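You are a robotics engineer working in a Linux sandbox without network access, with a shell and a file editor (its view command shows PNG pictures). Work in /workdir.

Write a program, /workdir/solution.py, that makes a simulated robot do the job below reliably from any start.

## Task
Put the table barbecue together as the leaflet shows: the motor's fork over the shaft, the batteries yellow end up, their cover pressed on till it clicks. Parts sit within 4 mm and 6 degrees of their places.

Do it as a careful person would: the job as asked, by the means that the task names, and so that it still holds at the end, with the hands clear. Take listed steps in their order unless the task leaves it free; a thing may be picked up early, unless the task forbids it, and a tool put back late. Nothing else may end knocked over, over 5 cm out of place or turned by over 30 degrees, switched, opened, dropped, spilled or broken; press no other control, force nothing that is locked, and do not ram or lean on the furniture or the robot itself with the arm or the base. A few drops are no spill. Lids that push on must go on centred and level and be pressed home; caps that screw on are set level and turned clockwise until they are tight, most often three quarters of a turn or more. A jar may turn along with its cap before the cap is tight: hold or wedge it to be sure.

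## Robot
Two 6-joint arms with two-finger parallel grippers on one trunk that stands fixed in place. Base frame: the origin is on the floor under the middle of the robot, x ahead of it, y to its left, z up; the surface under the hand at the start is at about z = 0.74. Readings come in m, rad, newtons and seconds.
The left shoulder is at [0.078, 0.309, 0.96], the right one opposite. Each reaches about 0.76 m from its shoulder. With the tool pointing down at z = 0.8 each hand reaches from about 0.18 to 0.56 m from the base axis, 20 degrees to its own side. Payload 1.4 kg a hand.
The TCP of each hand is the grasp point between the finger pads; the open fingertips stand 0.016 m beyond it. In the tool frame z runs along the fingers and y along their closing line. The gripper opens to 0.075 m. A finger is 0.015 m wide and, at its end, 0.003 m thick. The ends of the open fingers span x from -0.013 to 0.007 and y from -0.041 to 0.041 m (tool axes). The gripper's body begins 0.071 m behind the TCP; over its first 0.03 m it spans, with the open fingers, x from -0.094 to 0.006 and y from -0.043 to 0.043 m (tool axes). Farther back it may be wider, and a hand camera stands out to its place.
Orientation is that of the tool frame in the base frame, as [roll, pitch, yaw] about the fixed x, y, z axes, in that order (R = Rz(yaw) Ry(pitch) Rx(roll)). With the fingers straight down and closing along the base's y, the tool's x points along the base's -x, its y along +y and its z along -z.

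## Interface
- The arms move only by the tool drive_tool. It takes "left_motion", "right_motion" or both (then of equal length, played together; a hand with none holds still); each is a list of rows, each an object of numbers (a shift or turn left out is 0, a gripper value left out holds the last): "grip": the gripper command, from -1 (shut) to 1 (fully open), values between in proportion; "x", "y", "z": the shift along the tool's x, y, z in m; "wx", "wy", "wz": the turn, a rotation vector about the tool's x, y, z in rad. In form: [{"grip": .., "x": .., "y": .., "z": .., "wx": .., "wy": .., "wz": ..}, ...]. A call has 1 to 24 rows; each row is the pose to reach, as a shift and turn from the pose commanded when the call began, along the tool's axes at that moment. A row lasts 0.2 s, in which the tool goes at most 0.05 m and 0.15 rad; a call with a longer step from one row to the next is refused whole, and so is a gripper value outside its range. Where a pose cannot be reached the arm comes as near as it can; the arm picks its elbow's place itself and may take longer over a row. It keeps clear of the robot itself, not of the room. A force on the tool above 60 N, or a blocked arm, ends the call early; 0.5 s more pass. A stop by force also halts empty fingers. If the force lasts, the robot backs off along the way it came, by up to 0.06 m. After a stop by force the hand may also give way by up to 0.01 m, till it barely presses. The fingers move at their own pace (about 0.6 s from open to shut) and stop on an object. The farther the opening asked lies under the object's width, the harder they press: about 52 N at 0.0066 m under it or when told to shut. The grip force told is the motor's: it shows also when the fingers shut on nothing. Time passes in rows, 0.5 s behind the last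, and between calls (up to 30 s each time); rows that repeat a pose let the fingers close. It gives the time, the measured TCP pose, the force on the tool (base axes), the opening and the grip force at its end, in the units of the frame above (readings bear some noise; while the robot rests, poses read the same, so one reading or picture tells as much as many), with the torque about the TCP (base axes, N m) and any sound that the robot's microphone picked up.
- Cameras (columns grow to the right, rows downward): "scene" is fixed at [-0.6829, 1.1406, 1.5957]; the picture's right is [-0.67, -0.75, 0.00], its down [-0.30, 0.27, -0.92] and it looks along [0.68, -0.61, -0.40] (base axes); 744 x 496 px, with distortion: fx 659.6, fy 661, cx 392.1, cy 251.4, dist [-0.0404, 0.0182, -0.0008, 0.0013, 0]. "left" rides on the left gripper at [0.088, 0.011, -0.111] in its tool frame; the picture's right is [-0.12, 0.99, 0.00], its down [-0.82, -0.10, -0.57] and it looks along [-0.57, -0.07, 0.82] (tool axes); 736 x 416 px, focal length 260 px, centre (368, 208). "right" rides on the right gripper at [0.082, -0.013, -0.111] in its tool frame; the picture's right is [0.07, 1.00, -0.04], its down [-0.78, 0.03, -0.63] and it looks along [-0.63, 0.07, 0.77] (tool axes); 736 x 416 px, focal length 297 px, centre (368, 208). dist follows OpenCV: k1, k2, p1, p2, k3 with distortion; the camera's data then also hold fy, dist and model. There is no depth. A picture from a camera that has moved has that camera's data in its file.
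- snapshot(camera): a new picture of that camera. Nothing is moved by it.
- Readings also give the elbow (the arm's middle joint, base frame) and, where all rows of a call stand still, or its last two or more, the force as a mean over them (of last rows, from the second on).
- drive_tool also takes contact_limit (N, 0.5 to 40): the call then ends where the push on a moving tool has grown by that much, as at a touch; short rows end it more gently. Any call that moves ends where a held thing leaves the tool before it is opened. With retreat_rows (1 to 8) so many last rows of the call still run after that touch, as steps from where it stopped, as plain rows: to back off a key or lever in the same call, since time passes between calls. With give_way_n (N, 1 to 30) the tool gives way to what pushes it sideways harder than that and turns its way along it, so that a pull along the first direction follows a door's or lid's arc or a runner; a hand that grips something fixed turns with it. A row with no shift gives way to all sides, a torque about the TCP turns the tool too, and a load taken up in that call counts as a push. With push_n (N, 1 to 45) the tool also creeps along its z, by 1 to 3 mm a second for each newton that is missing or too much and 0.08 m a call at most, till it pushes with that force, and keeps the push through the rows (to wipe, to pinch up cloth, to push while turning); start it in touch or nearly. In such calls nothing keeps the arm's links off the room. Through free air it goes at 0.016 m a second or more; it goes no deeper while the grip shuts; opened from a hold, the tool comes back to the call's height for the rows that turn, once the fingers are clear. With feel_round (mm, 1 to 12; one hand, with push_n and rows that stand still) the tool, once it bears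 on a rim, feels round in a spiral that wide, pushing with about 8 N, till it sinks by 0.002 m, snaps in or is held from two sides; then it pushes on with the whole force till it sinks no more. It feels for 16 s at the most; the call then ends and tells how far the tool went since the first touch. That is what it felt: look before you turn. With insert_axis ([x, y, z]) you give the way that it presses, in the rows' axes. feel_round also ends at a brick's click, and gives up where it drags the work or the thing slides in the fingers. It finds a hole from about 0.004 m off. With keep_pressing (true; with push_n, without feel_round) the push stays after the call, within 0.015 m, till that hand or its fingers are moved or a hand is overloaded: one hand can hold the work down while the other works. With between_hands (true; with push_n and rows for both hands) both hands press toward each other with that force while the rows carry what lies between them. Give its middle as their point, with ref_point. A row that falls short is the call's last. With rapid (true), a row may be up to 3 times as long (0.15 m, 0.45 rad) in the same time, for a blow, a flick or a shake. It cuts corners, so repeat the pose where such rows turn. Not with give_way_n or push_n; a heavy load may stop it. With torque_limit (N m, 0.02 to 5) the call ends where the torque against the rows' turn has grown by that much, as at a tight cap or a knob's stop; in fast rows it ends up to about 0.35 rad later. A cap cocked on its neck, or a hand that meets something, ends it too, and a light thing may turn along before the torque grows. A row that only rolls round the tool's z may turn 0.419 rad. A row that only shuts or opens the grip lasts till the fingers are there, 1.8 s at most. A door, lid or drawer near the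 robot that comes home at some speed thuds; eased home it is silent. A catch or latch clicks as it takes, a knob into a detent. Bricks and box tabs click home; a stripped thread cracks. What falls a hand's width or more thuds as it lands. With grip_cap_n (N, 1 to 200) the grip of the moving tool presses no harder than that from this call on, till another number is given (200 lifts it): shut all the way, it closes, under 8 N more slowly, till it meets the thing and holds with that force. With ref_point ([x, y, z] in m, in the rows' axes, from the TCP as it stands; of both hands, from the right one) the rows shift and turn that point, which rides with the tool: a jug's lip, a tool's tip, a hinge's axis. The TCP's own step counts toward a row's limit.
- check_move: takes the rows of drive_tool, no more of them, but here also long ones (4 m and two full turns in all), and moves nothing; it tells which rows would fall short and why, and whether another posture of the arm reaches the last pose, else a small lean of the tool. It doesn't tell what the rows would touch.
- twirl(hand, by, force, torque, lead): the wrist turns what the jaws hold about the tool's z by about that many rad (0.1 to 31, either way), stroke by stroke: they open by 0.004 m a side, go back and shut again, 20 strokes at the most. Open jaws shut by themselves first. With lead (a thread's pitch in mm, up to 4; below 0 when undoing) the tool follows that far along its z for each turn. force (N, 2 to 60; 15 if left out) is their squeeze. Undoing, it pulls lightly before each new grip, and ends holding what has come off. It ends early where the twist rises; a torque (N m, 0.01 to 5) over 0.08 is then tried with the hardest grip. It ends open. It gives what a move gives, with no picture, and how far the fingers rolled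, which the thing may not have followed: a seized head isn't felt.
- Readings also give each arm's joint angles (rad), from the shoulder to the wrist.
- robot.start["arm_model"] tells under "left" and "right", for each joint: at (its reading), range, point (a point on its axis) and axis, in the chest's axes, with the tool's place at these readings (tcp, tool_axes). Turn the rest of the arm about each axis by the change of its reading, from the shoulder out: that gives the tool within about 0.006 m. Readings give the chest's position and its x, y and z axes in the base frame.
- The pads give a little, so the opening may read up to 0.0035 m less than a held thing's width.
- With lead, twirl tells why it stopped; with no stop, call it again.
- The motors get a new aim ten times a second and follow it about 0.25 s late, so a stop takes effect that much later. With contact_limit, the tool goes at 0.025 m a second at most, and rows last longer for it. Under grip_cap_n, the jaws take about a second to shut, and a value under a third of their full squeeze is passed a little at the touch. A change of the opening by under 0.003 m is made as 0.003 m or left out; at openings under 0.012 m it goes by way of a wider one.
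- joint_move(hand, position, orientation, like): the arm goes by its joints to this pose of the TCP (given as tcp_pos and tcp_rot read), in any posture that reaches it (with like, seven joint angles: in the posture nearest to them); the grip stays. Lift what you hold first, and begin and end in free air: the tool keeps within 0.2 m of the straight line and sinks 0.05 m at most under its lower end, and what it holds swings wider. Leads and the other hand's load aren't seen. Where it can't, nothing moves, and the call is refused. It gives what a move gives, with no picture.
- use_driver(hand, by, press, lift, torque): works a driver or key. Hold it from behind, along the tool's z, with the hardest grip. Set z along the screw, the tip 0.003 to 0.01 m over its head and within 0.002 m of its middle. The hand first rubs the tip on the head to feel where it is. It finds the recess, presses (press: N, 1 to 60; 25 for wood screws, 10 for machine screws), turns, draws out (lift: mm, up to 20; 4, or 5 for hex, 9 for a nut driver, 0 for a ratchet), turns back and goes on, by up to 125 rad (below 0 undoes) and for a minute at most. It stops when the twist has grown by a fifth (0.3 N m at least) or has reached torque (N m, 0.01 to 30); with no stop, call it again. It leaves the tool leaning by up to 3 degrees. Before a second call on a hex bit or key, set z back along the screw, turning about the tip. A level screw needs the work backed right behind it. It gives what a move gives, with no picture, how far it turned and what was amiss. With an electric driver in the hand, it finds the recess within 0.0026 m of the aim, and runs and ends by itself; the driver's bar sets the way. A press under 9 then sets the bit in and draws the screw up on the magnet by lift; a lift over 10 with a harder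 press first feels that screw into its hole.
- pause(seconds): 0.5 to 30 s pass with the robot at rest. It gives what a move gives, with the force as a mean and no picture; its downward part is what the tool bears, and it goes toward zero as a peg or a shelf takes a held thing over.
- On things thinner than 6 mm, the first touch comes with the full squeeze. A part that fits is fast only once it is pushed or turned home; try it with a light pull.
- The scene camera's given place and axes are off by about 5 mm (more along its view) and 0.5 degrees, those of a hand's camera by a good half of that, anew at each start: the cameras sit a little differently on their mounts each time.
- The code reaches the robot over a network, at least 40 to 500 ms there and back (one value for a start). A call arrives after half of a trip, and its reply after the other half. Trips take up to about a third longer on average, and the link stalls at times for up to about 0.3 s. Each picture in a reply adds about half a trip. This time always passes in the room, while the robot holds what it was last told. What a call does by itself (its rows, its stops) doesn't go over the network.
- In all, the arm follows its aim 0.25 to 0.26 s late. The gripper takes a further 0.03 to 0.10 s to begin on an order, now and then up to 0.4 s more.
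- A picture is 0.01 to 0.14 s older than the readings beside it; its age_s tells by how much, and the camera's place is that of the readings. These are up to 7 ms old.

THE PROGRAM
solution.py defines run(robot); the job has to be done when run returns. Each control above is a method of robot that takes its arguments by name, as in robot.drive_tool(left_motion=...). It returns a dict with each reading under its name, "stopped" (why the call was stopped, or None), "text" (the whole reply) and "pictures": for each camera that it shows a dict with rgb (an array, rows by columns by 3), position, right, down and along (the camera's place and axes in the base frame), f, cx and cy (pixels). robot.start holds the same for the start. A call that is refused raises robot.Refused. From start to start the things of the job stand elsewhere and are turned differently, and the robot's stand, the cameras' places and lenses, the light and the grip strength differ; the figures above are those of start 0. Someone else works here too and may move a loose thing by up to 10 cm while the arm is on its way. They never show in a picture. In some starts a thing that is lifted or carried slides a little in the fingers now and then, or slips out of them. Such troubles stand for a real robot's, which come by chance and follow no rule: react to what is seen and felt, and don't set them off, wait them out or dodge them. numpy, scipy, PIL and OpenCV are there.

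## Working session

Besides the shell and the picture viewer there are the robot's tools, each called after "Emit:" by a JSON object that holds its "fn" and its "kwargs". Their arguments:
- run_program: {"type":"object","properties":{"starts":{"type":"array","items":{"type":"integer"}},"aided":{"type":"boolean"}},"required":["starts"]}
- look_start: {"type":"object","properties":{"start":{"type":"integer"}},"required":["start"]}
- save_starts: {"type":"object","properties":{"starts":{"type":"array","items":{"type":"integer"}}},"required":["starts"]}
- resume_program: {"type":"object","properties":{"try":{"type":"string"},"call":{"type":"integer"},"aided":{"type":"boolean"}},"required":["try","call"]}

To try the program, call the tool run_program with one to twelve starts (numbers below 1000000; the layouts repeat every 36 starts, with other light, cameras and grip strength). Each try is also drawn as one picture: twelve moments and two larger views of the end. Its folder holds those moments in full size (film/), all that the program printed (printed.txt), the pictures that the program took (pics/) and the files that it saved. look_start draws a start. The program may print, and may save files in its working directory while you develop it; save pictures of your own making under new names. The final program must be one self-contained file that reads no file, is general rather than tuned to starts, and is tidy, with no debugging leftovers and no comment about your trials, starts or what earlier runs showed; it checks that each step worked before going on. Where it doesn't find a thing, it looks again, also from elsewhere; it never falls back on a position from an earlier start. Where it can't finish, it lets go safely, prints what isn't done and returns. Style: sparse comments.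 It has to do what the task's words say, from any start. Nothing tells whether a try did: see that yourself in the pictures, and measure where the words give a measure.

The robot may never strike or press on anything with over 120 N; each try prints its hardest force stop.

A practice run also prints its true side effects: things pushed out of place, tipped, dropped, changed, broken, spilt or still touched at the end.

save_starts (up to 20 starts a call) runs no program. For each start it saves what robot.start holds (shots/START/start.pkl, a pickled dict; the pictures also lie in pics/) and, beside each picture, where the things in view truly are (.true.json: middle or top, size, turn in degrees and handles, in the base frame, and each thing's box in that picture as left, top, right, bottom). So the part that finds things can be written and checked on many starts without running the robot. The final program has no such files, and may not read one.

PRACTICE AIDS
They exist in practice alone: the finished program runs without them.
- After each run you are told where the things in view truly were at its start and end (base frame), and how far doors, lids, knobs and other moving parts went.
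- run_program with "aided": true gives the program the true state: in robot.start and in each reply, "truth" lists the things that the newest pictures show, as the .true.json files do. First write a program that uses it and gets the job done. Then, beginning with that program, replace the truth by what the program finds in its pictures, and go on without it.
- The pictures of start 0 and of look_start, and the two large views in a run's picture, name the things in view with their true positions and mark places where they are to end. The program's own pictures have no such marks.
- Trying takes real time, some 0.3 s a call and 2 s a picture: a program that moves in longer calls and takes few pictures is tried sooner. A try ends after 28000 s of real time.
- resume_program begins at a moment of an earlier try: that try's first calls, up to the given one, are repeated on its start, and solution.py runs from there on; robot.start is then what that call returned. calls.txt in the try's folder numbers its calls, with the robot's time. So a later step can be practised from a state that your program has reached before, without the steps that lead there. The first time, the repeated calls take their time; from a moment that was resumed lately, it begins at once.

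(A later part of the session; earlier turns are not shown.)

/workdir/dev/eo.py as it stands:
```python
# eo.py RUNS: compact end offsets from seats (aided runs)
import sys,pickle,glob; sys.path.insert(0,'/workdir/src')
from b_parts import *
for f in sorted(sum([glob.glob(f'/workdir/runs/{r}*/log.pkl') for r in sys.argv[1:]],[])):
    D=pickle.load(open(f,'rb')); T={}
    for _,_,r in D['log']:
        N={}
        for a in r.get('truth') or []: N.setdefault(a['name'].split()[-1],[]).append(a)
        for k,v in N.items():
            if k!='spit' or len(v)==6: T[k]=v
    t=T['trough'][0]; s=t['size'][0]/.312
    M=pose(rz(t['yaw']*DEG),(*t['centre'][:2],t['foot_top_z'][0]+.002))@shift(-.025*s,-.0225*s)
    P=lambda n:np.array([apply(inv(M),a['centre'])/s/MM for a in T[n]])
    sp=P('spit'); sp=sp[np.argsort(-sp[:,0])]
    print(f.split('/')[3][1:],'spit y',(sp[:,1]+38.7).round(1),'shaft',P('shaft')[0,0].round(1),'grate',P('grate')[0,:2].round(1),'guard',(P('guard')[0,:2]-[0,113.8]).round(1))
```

Emit:
{"fn": "run_program", "kwargs": {"starts": [24,29,30,34,35,7,20,27], "aided": true}}

```text
start 24: the program ran to its end; ended at 1358 s after 646 calls; force stops 0; side effects: none; picture: runs/029_start24/film.png
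truly, at the start (base frame, m): barbecue trough middle [0.443, 0.097, 0.819], turned -83.0 degrees; charcoal grate middle [0.23, 0.134, 0.763], turned -82.0 degrees; notched spit rest middle [0.325, -0.168, 0.772], turned 7.0 degrees; notched spit rest middle [0.32, -0.125, 0.772], turned 7.0 degrees; brass worm shaft middle [0.366, -0.238, 0.757], turned -173.0 degrees; red spit motor middle [0.29, -0.049, 0.768], turned 140.0 degrees; blue battery middle [0.509, -0.302, 0.759], turned -8.0 degrees; blue battery middle [0.671, 0.036, 0.759], turned 133.0 degrees; cogged spit middle [0.226, 0.55, 0.759], turned -78.0 degrees; cogged spit middle [0.235, 0.504, 0.759], turned -78.0 degrees; cogged spit middle [0.245, 0.457, 0.759], turned -78.0 degrees; cogged spit middle [0.254, 0.411, 0.759], turned -79.0 degrees; cogged spit middle [0.264, 0.363, 0.759], turned -78.0 degrees; cogged spit middle [0.273, 0.316, 0.759], turned -78.0 degrees; red cog guard middle [0.376, -0.416, 0.747], turned -89.0 degrees; battery cover middle [0.683, -0.081, 0.749], turned -49.0 degrees
truly, at the end (base frame, m): barbecue trough middle [0.335, 0.019, 0.819], turned -156.0 degrees; charcoal grate middle [0.348, 0.05, 0.813], turned -156.0 degrees; notched spit rest middle [0.319, 0.123, 0.854], turned 24.0 degrees; notched spit rest middle [0.381, -0.019, 0.854], turned 24.0 degrees; brass worm shaft middle [0.39, -0.04, 0.85], turned -156.0 degrees; red spit motor middle [0.242, -0.104, 0.843], turned -156.0 degrees; cogged spit middle [0.427, 0.126, 0.873], turned -157.0 degrees; cogged spit middle [0.39, 0.11, 0.873], turned -157.0 degrees; cogged spit middle [0.354, 0.095, 0.873], turned -156.0 degrees; cogged spit middle [0.316, 0.079, 0.873], turned -156.0 degrees; cogged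 spit middle [0.28, 0.062, 0.873], turned -156.0 degrees; cogged spit middle [0.244, 0.046, 0.873], turned -156.0 degrees; red cog guard middle [0.395, -0.057, 0.904], turned -157.0 degrees; battery cover middle [0.237, -0.106, 0.885], turned 24.0 degrees; spit rack middle [0.288, 0.441, 0.748], turned -78.0 degrees; leaflet middle [0.564, 0.531, 0.864], turned -88.0 degrees
grate:l3@10 swivel11 drag:l17/17>-164 grate:l13@0 rest:l37@20 rest:l13@0 [spit rest is out of the left arm's reach #170] aside motor:r13@0 drag:l8/8>-157 rest:r37@20 shaft:r79@0 motor:r13@0 battery:r68@0 battery:l53@56 ? cover:r18@47 x x x press34! spit:l2@0 slid9 spit:l2@0 slid10 spit:l25@10 slid6 spit:l25@10 slid12 spit:l3@10 guard:r68@0 The barbecue is put together. 2152s

start 29: the program ran to its end; ended at 1495 s after 746 calls; force stops 0; side effects: none; picture: runs/029_start29/film.png
truly, at the start (base frame, m): barbecue trough middle [0.593, -0.007, 0.829], turned -88.0 degrees; charcoal grate middle [0.378, 0.049, 0.776], turned -93.0 degrees; notched spit rest middle [0.433, -0.267, 0.785], turned 7.0 degrees; notched spit rest middle [0.428, -0.226, 0.785], turned 7.0 degrees; brass worm shaft middle [0.448, -0.354, 0.77], turned -179.0 degrees; red spit motor middle [0.371, -0.124, 0.781], turned 112.0 degrees; blue battery middle [0.61, -0.552, 0.772], turned -33.0 degrees; blue battery middle [0.802, -0.333, 0.772], turned -58.0 degrees; cogged spit middle [0.42, 0.468, 0.772], turned -58.0 degrees; cogged spit middle [0.442, 0.43, 0.772], turned -59.0 degrees; cogged spit middle [0.465, 0.391, 0.772], turned -59.0 degrees; cogged spit middle [0.489, 0.352, 0.772], turned -59.0 degrees; cogged spit middle [0.512, 0.313, 0.772], turned -59.0 degrees; cogged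 spit middle [0.535, 0.275, 0.772], turned -59.0 degrees; red cog guard middle [0.549, -0.471, 0.761], turned -174.0 degrees; battery cover middle [0.593, -0.239, 0.763], turned -178.0 degrees
truly, at the end (base frame, m): barbecue trough middle [0.423, 0.051, 0.829], turned -165.0 degrees; charcoal grate middle [0.44, 0.079, 0.823], turned -165.0 degrees; notched spit rest middle [0.423, 0.149, 0.862], turned 14.0 degrees; notched spit rest middle [0.459, 0.008, 0.862], turned 15.0 degrees; brass worm shaft middle [0.464, -0.013, 0.857], turned -165.0 degrees; red spit motor middle [0.319, -0.051, 0.851], turned -165.0 degrees; cogged spit middle [0.523, 0.137, 0.879], turned -166.0 degrees; cogged spit middle [0.486, 0.128, 0.879], turned -165.0 degrees; cogged spit middle [0.45, 0.119, 0.879], turned -165.0 degrees; cogged spit middle [0.413, 0.11, 0.879], turned -165.0 degrees; cogged spit middle [0.377, 0.1, 0.879], turned -166.0 degrees; cogged spit middle [0.341, 0.089, 0.879], turned -165.0 degrees; red cog guard middle [0.469, -0.029, 0.909], turned -166.0 degrees; battery cover middle [0.314, -0.052, 0.891], turned 14.0 degrees; shaft block middle [0.448, -0.354, 0.76], turned -89.0 degrees; spit rack middle [0.509, 0.389, 0.762], turned -59.0 degrees
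grate:l28@40 c drag:r12/12>-170 grate:l14@10 c rest:r38@30 rest:r40@47 ? shaft:r81@20 motor:r13@0 [motor LOST #243] found[ 1  0  0  2  0 -3] motor:r35@0 slid6 battery:r105@40 aside battery:r272@62 swivel11 battery:r79@0 cover:r13@0 x x x x x ? ? [battery cover LOST #466] found[0 1 0 0 0 0] cover:r13@0 press14! spit:l3@10 c c c spit:l2@0 c spit:l2@0 c spit:l3@10 c spit:l4@20 guard:r147@20 The barbecue is put together. 2335s

start 30: the program ran to its end; ended at 1094 s after 564 calls; force stops 0; side effects: foukou spit3 is still touched; foukou spit4 is still touched; foukou spit5 is still touched; picture: runs/029_start30/film.png
truly, at the start (base frame, m): barbecue trough middle [0.507, 0.018, 0.81], turned 9.0 degrees; charcoal grate middle [0.235, 0.0, 0.757], turned -100.0 degrees; notched spit rest middle [0.381, -0.34, 0.766], turned 3.0 degrees; notched spit rest middle [0.379, -0.299, 0.766], turned 3.0 degrees; brass worm shaft middle [0.317, -0.412, 0.752], turned 175.0 degrees; red spit motor middle [0.271, -0.182, 0.762], turned 162.0 degrees; blue battery middle [0.295, -0.569, 0.754], turned -147.0 degrees; blue battery middle [0.45, -0.479, 0.754], turned -67.0 degrees; cogged spit middle [0.286, 0.426, 0.753], turned -80.0 degrees; cogged spit middle [0.294, 0.381, 0.753], turned -80.0 degrees; cogged spit middle [0.302, 0.336, 0.753], turned -80.0 degrees; cogged spit middle [0.309, 0.291, 0.753], turned -80.0 degrees; cogged spit middle [0.317, 0.246, 0.753], turned -80.0 degrees; cogged spit middle [0.324, 0.202, 0.753], turned -80.0 degrees; red cog guard middle [0.697, -0.48, 0.742], turned 63.0 degrees; battery cover middle [0.65, -0.216, 0.744], turned -28.0 degrees
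truly, at the end (base frame, m): barbecue trough middle [0.337, -0.018, 0.81], turned -106.0 degrees; charcoal grate middle [0.323, 0.012, 0.805], turned 75.0 degrees; notched spit rest middle [0.252, 0.032, 0.843], turned 74.0 degrees; notched spit rest middle [0.394, -0.008, 0.843], turned 75.0 degrees; brass worm shaft middle [0.415, -0.013, 0.839], turned -106.0 degrees; red spit motor middle [0.372, -0.16, 0.833], turned -106.0 degrees; cogged spit middle [0.313, 0.112, 0.861], turned -106.0 degrees; cogged spit middle [0.304, 0.076, 0.861], turned -106.0 degrees; cogged spit middle [0.293, 0.039, 0.861], turned -106.0 degrees; cogged spit middle [0.285, 0.003, 0.862], turned -106.0 degrees; cogged spit middle [0.275, -0.033, 0.862], turned -106.0 degrees; cogged spit middle [0.264, -0.069, 0.863], turned -106.0 degrees; red cog guard middle [0.43, -0.017, 0.891], turned 75.0 degrees; battery cover middle [0.371, -0.165, 0.873], turned -106.0 degrees; shaft block middle [0.317, -0.412, 0.741], turned -95.0 degrees; spit rack middle [0.342, 0.32, 0.743], turned -80.0 degrees
[trough LOST #36] found[  2 -65   0   0   0   0] grate:r4@20 swivel7 drag:l14/14>-109 grate:l2@0 rest:r36@10 rest:r35@0 shaft:r80@10 motor:r13@0 battery:r13@0 battery:r57@0 cover:r8@52 press28! spit:l3@10 spit:l2@0 c c spit:l2@0 guard:r74@52 The barbecue is put together. 2271s

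start 34: the program ran to its end; ended at 1155 s after 675 calls; force stops 0; side effects: none; picture: runs/029_start34/film.png
truly, at the start (base frame, m): barbecue trough middle [0.594, -0.081, 0.815], turned 3.0 degrees; charcoal grate middle [0.293, -0.058, 0.761], turned -94.0 degrees; notched spit rest middle [0.474, -0.322, 0.769], turned 4.0 degrees; notched spit rest middle [0.471, -0.279, 0.769], turned 4.0 degrees; brass worm shaft middle [0.38, -0.452, 0.755], turned 1.0 degrees; red spit motor middle [0.297, -0.227, 0.766], turned 25.0 degrees; blue battery middle [0.67, -0.366, 0.757], turned -156.0 degrees; blue battery middle [0.624, -0.224, 0.757], turned -139.0 degrees; cogged spit middle [0.421, 0.355, 0.756], turned -80.0 degrees; cogged spit middle [0.429, 0.309, 0.756], turned -80.0 degrees; cogged spit middle [0.437, 0.263, 0.756], turned -80.0 degrees; cogged spit middle [0.445, 0.219, 0.756], turned -80.0 degrees; cogged spit middle [0.453, 0.172, 0.756], turned -80.0 degrees; cogged spit middle [0.461, 0.127, 0.756], turned -80.0 degrees; red cog guard middle [0.348, -0.572, 0.745], turned 1.0 degrees; battery cover middle [0.538, -0.534, 0.747], turned 155.0 degrees
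truly, at the end (base frame, m): barbecue trough middle [0.347, -0.061, 0.815], turned -179.0 degrees; charcoal grate middle [0.372, -0.038, 0.809], turned 1.0 degrees; notched spit rest middle [0.372, 0.037, 0.848], turned 1.0 degrees; notched spit rest middle [0.373, -0.112, 0.848], turned 1.0 degrees; red spit motor middle [0.218, -0.136, 0.838], turned -179.0 degrees; cogged spit middle [0.469, -0.001, 0.866], turned 180.0 degrees; cogged spit middle [0.43, 0.0, 0.866], turned -180.0 degrees; cogged spit middle [0.392, -0.001, 0.866], turned -179.0 degrees; cogged spit middle [0.353, 0.0, 0.866], turned -180.0 degrees; cogged spit middle [0.314, -0.002, 0.866], turned -180.0 degrees; cogged spit middle [0.276, -0.001, 0.866], turned -179.0 degrees; red cog guard middle [0.374, -0.152, 0.897], turned 0.0 degrees; battery cover middle [0.212, -0.136, 0.879], turned -179.0 degrees; shaft block middle [0.38, -0.452, 0.744], turned -89.0 degrees; slotted block middle [0.473, -0.302, 0.744], turned -86.0 degrees; spit rack middle [0.478, 0.247, 0.746], turned -80.0 degrees
grate:r5@30 slid6 c c c drag:r21/21>-178 grate:r14@10 [grate LOST #120] found[-2 -3 48  0  0  0] grate:r35@0 rest:r35@0 [spit rest LOST #187] found[ 0  1 31  2  0  0] rest:r37@20 shaft:r79@0 c aside motor:r3@10 motor:r13@0 battery:r215@40 battery:r203@30 cover:r13@0 slid3 x press22! spit:l2@0 c spit:l2@0 spit:l3@10 c spit:l3@10 spit:l4@20 c spit:l5@30 c c c guard:r79@0 The barbecue is put together. 2047s

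start 35: the program ran to its end; ended at 1022 s after 651 calls; force stops 0; side effects: none; picture: runs/029_start35/film.png
truly, at the start (base frame, m): barbecue trough middle [0.685, -0.089, 0.819], turned -21.0 degrees; charcoal grate middle [0.317, -0.037, 0.766], turned -99.0 degrees; notched spit rest middle [0.342, -0.328, 0.775], turned -12.0 degrees; notched spit rest middle [0.349, -0.29, 0.775], turned -12.0 degrees; brass worm shaft middle [0.364, -0.399, 0.761], turned 166.0 degrees; red spit motor middle [0.457, -0.104, 0.771], turned -120.0 degrees; blue battery middle [0.458, 0.073, 0.763], turned 92.0 degrees; blue battery middle [0.386, -0.227, 0.763], turned 152.0 degrees; cogged spit middle [0.455, 0.436, 0.762], turned -89.0 degrees; cogged spit middle [0.456, 0.391, 0.762], turned -89.0 degrees; cogged spit middle [0.456, 0.346, 0.762], turned -89.0 degrees; cogged spit middle [0.457, 0.3, 0.762], turned -89.0 degrees; cogged spit middle [0.457, 0.255, 0.762], turned -89.0 degrees; cogged spit middle [0.458, 0.209, 0.762], turned -89.0 degrees; red cog guard middle [0.343, -0.545, 0.751], turned 160.0 degrees; battery cover middle [0.668, -0.291, 0.753], turned -78.0 degrees
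truly, at the end (base frame, m): barbecue trough middle [0.372, -0.102, 0.819], turned -172.0 degrees; charcoal grate middle [0.392, -0.077, 0.814], turned 8.0 degrees; notched spit rest middle [0.403, -0.15, 0.853], turned 8.0 degrees; notched spit rest middle [0.384, -0.004, 0.852], turned 7.0 degrees; brass worm shaft middle [0.406, -0.169, 0.848], turned -172.0 degrees; red spit motor middle [0.256, -0.191, 0.842], turned -172.0 degrees; cogged spit middle [0.481, -0.026, 0.87], turned -172.0 degrees; cogged spit middle [0.445, -0.034, 0.87], turned -173.0 degrees; cogged spit middle [0.408, -0.038, 0.87], turned -173.0 degrees; cogged spit middle [0.369, -0.042, 0.87], turned -172.0 degrees; cogged spit middle [0.333, -0.049, 0.87], turned -172.0 degrees; cogged spit middle [0.296, -0.053, 0.87], turned -173.0 degrees; red cog guard middle [0.407, -0.187, 0.9], turned -172.0 degrees; battery cover middle [0.25, -0.191, 0.882], turned 8.0 degrees; shaft block middle [0.364, -0.399, 0.75], turned -103.0 degrees; slotted block middle [0.345, -0.309, 0.75], turned -102.0 degrees
grate:r10@60 slid1 x x x c c aside motor:r14@10 drag:r10/20>-174 drag:r11/11>-173 grate:r14@10 c rest:r36@10 x shaft:r79@0 c c c motor:r14@10 battery:r93@30 battery:r68@0 cover:r17@40 press6! spit:l3@10 c spit:l4@20 c spit:l4@20 c spit:l5@30 c c c spit:l5@30 c c c spit:l6@40 guard:r68@0 The barbecue is put together. 2110s

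start 7: the program ran to its end; ended at 1101 s after 639 calls; force stops 0; side effects: none; picture: runs/029_start7/film.png
truly, at the start (base frame, m): barbecue trough middle [0.553, -0.153, 0.82], turned -102.0 degrees; charcoal grate middle [0.359, -0.072, 0.765], turned -94.0 degrees; notched spit rest middle [0.385, -0.42, 0.774], turned 7.0 degrees; notched spit rest middle [0.38, -0.377, 0.774], turned 7.0 degrees; brass worm shaft middle [0.384, -0.484, 0.759], turned -176.0 degrees; red spit motor middle [0.306, -0.281, 0.77], turned 116.0 degrees; blue battery middle [0.726, -0.472, 0.761], turned -57.0 degrees; blue battery middle [0.747, -0.416, 0.761], turned 53.0 degrees; cogged spit middle [0.458, 0.345, 0.76], turned -88.0 degrees; cogged spit middle [0.46, 0.298, 0.76], turned -88.0 degrees; cogged spit middle [0.462, 0.251, 0.76], turned -88.0 degrees; cogged spit middle [0.464, 0.203, 0.76], turned -88.0 degrees; cogged spit middle [0.466, 0.156, 0.76], turned -88.0 degrees; cogged spit middle [0.468, 0.108, 0.76], turned -88.0 degrees; red cog guard middle [0.42, -0.639, 0.749], turned -158.0 degrees; battery cover middle [0.592, -0.39, 0.751], turned -73.0 degrees
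truly, at the end (base frame, m): barbecue trough middle [0.422, -0.059, 0.82], turned -174.0 degrees; charcoal grate middle [0.446, -0.033, 0.814], turned -173.0 degrees; notched spit rest middle [0.436, 0.043, 0.855], turned 6.0 degrees; notched spit rest middle [0.453, -0.11, 0.855], turned 6.0 degrees; brass worm shaft middle [0.456, -0.132, 0.85], turned -174.0 degrees; red spit motor middle [0.298, -0.149, 0.844], turned -173.0 degrees; cogged spit middle [0.538, 0.015, 0.873], turned -174.0 degrees; cogged spit middle [0.5, 0.013, 0.873], turned -174.0 degrees; cogged spit middle [0.461, 0.005, 0.873], turned -174.0 degrees; cogged spit middle [0.421, 0.003, 0.873], turned -174.0 degrees; cogged spit middle [0.382, -0.002, 0.873], turned -174.0 degrees; cogged spit middle [0.342, -0.006, 0.873], turned -174.0 degrees; red cog guard middle [0.458, -0.15, 0.904], turned -174.0 degrees; battery cover middle [0.293, -0.15, 0.885], turned 7.0 degrees; shaft block middle [0.384, -0.483, 0.748], turned -86.0 degrees; slotted block middle [0.383, -0.397, 0.748], turned -83.0 degrees
grate:r17@40 c drag:r12/12>-174 grate:r15@20 rest:r36@10 rest:r38@30 ? shaft:r80@10 c motor:r13@0 aside battery:r10@60 battery:r68@0 aside battery:r10@60 battery:r79@0 cover:r16@30 [battery cover LOST #366] found[36 73  0  0  0  0] cover:r16@30 press22! spit:l3@10 spit:l4@20 c c spit:l5@30 c c c spit:l6@40 spit:l7@47 guard:r103@20 The barbecue is put together. 1932s

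start 20: the program ran to its end; ended at 947 s after 580 calls; force stops 0; side effects: none; picture: runs/029_start20/film.png
truly, at the start (base frame, m): barbecue trough middle [0.426, -0.282, 0.824], turned -104.0 degrees; charcoal grate middle [0.223, -0.223, 0.772], turned -90.0 degrees; notched spit rest middle [0.263, -0.538, 0.78], turned -4.0 degrees; notched spit rest middle [0.265, -0.497, 0.78], turned -4.0 degrees; brass worm shaft middle [0.307, -0.63, 0.766], turned -19.0 degrees; red spit motor middle [0.263, -0.403, 0.776], turned -103.0 degrees; blue battery middle [0.752, -0.478, 0.768], turned 55.0 degrees; blue battery middle [0.683, -0.332, 0.768], turned -90.0 degrees; cogged spit middle [0.321, 0.236, 0.767], turned -87.0 degrees; cogged spit middle [0.323, 0.191, 0.767], turned -87.0 degrees; cogged spit middle [0.325, 0.147, 0.767], turned -87.0 degrees; cogged spit middle [0.327, 0.102, 0.767], turned -87.0 degrees; cogged spit middle [0.329, 0.057, 0.767], turned -87.0 degrees; cogged spit middle [0.331, 0.013, 0.767], turned -87.0 degrees; red cog guard middle [0.437, -0.762, 0.757], turned -5.0 degrees; battery cover middle [0.591, -0.465, 0.759], turned 103.0 degrees
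truly, at the end (base frame, m): barbecue trough middle [0.362, -0.2, 0.824], turned -100.0 degrees; charcoal grate middle [0.345, -0.171, 0.818], turned -102.0 degrees; notched spit rest middle [0.415, -0.185, 0.856], turned 80.0 degrees; notched spit rest middle [0.273, -0.159, 0.856], turned 80.0 degrees; brass worm shaft middle [0.436, -0.188, 0.852], turned 80.0 degrees; red spit motor middle [0.409, -0.336, 0.846], turned -100.0 degrees; cogged spit middle [0.326, -0.074, 0.874], turned -100.0 degrees; cogged spit middle [0.319, -0.11, 0.874], turned -100.0 degrees; cogged spit middle [0.312, -0.148, 0.874], turned -100.0 degrees; cogged spit middle [0.305, -0.183, 0.874], turned -100.0 degrees; cogged spit middle [0.298, -0.221, 0.874], turned -100.0 degrees; cogged spit middle [0.292, -0.257, 0.874], turned -100.0 degrees; red cog guard middle [0.452, -0.191, 0.903], turned 80.0 degrees; battery cover middle [0.409, -0.341, 0.885], turned 80.0 degrees; slotted block middle [0.264, -0.519, 0.756], turned -94.0 degrees; shaft block middle [0.308, -0.629, 0.756], turned -109.0 degrees
drag:r3/3>-122 aside grate:r23@-15 grate:r13@0 slid4 c drag:r7/7>-103 rest:r35@0 ? rest:r35@0 slid4 shaft:r79@0 c motor:r2@0 slid4 battery:r17@40 aside battery:r296@66 battery:r57@0 cover:r5@30 press6! spit:r2@0 c spit:r3@10 spit:r4@20 spit:l4@20 spit:l3@10 guard:r83@40 The barbecue is put together. 1872s

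start 27: the program ran to its end; ended at 1128 s after 663 calls; force stops 0; side effects: none; picture: runs/029_start27/film.png
truly, at the start (base frame, m): barbecue trough middle [0.468, 0.145, 0.829], turned -88.0 degrees; charcoal grate middle [0.276, 0.157, 0.776], turned -88.0 degrees; notched spit rest middle [0.419, -0.16, 0.785], turned -2.0 degrees; notched spit rest middle [0.42, -0.121, 0.785], turned -2.0 degrees; brass worm shaft middle [0.349, -0.235, 0.77], turned -177.0 degrees; red spit motor middle [0.34, -0.005, 0.781], turned -20.0 degrees; blue battery middle [0.472, -0.351, 0.773], turned 179.0 degrees; blue battery middle [0.62, 0.219, 0.773], turned -142.0 degrees; cogged spit middle [0.333, 0.587, 0.772], turned -85.0 degrees; cogged spit middle [0.337, 0.541, 0.772], turned -85.0 degrees; cogged spit middle [0.341, 0.497, 0.772], turned -85.0 degrees; cogged spit middle [0.345, 0.451, 0.772], turned -85.0 degrees; cogged spit middle [0.349, 0.406, 0.772], turned -85.0 degrees; cogged spit middle [0.353, 0.36, 0.772], turned -85.0 degrees; red cog guard middle [0.789, -0.221, 0.761], turned 11.0 degrees; battery cover middle [0.748, 0.085, 0.763], turned -23.0 degrees
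truly, at the end (base frame, m): barbecue trough middle [0.362, 0.057, 0.829], turned -156.0 degrees; charcoal grate middle [0.376, 0.088, 0.824], turned -156.0 degrees; notched spit rest middle [0.405, 0.02, 0.862], turned 23.0 degrees; notched spit rest middle [0.345, 0.155, 0.862], turned 24.0 degrees; brass worm shaft middle [0.416, 0.002, 0.858], turned -156.0 degrees; red spit motor middle [0.275, -0.06, 0.852], turned -156.0 degrees; cogged spit middle [0.447, 0.16, 0.88], turned -157.0 degrees; cogged spit middle [0.412, 0.145, 0.88], turned -156.0 degrees; cogged spit middle [0.377, 0.13, 0.88], turned -157.0 degrees; cogged spit middle [0.343, 0.114, 0.88], turned -157.0 degrees; cogged spit middle [0.308, 0.1, 0.88], turned -157.0 degrees; cogged spit middle [0.273, 0.084, 0.88], turned -157.0 degrees; red cog guard middle [0.421, -0.014, 0.91], turned 24.0 degrees; battery cover middle [0.27, -0.063, 0.892], turned -156.0 degrees; spit rack middle [0.38, 0.477, 0.762], turned -85.0 degrees; shaft block middle [0.349, -0.234, 0.76], turned -87.0 degrees
grate:l3@10 aside motor:l2@0 drag:l10/10>-160 grate:l14@10 rest:r37@20 rest:l38@30 shaft:r80@10 motor:l2@0 battery:r79@0 battery:l49@30 pullbattery cover[-0.3  1.5 -1.  -1.6 -0.1 -1.6][-0.08  0.13 -0.  ] slid0 pullbattery cover[-0.2  1.3 -0.7 -1.6 -0.5 -1.9][-0.12  0.09 -0.  ] slid0 aside cover:l28@40 cover:l3@10 x x x press22! spit:l2@0 spit:l3@10 pullcog guard[ 0.1  1.5 -0.9 -1.8 -0.3 -1.7][-0.15 -0.02 -0.  ] guard:r137@30 The barbecue is put together. 2031s
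```

```bash
cd /workdir && ls && ls runs | tail -12 && wc -l src/*.py && python dev/eo.py 029 && ls runs/029_start30 runs/029_start30/film
```

```text
dev
pics
runs
shots
solution.py
src
start0
view
028_start29
028_start30
028_start31
028_start32
029_start20
029_start24
029_start27
029_start29
029_start30
029_start34
029_start35
029_start7
   247 src/a_geom.py
   236 src/b_parts.py
   258 src/c_view.py
   343 src/d_arm.py
   374 src/e_room.py
   274 src/f_find.py
   359 src/g_plan.py
   502 src/i_job.py
  2593 total
29_start20 spit y [ 0.2 -0.1  0.2  1.   1.3  2. ] shaft -0.5 grate [-1.5  0. ] guard [-0.3 -1.3]
29_start24 spit y [1.6 1.6 0.8 1.6 2.5 2.9] shaft -0.4 grate [1.3 0.3] guard [ 1.9 -0.7]
29_start27 spit y [-0.7 -1.   0.4 -0.4  0.2  0.7] shaft -2.4 grate [-0.8 -0.5] guard [-0.4 -1. ]
29_start29 spit y [1.7 0.4 0.1 1.  1.6 2.5] shaft 1.4 grate [ 0.7 -0.7] guard [0.6 0.2]
29_start30 spit y [4.  4.6 4.3 2.1 2.4 1.1] shaft -1.8 grate [-0.5  0.3] guard [-2.1 -0.4]
29_start34 spit y [-0.   1.6  0.3  2.   1.7  3.3] shaft 3.3 grate [-0.4 -0.1] guard [-0.4  0.2]
29_start35 spit y [ 0.9  2.2  0.2  1.7  2.9 -0.1] shaft 0.2 grate [1.3 0.1] guard [ 1.7 -0.5]
29_start7 spit y [ 1.7  1.9  1.   3.1 -0.7  1.3] shaft -0.5 grate [-0.9 -0.3] guard [-0.6  0.6]
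runs/029_start30:
calls.txt
film
film.png
log.pkl
out.txt
pics
printed.txt
solution.py
states.pkl

runs/029_start30/film:
00_0s.png
01_31s.png
02_94s.png
03_121s.png
04_177s.png
05_252s.png
06_377s.png
07_466s.png
08_640s.png
09_795s.png
10_1030s.png
11_1094s.png
```

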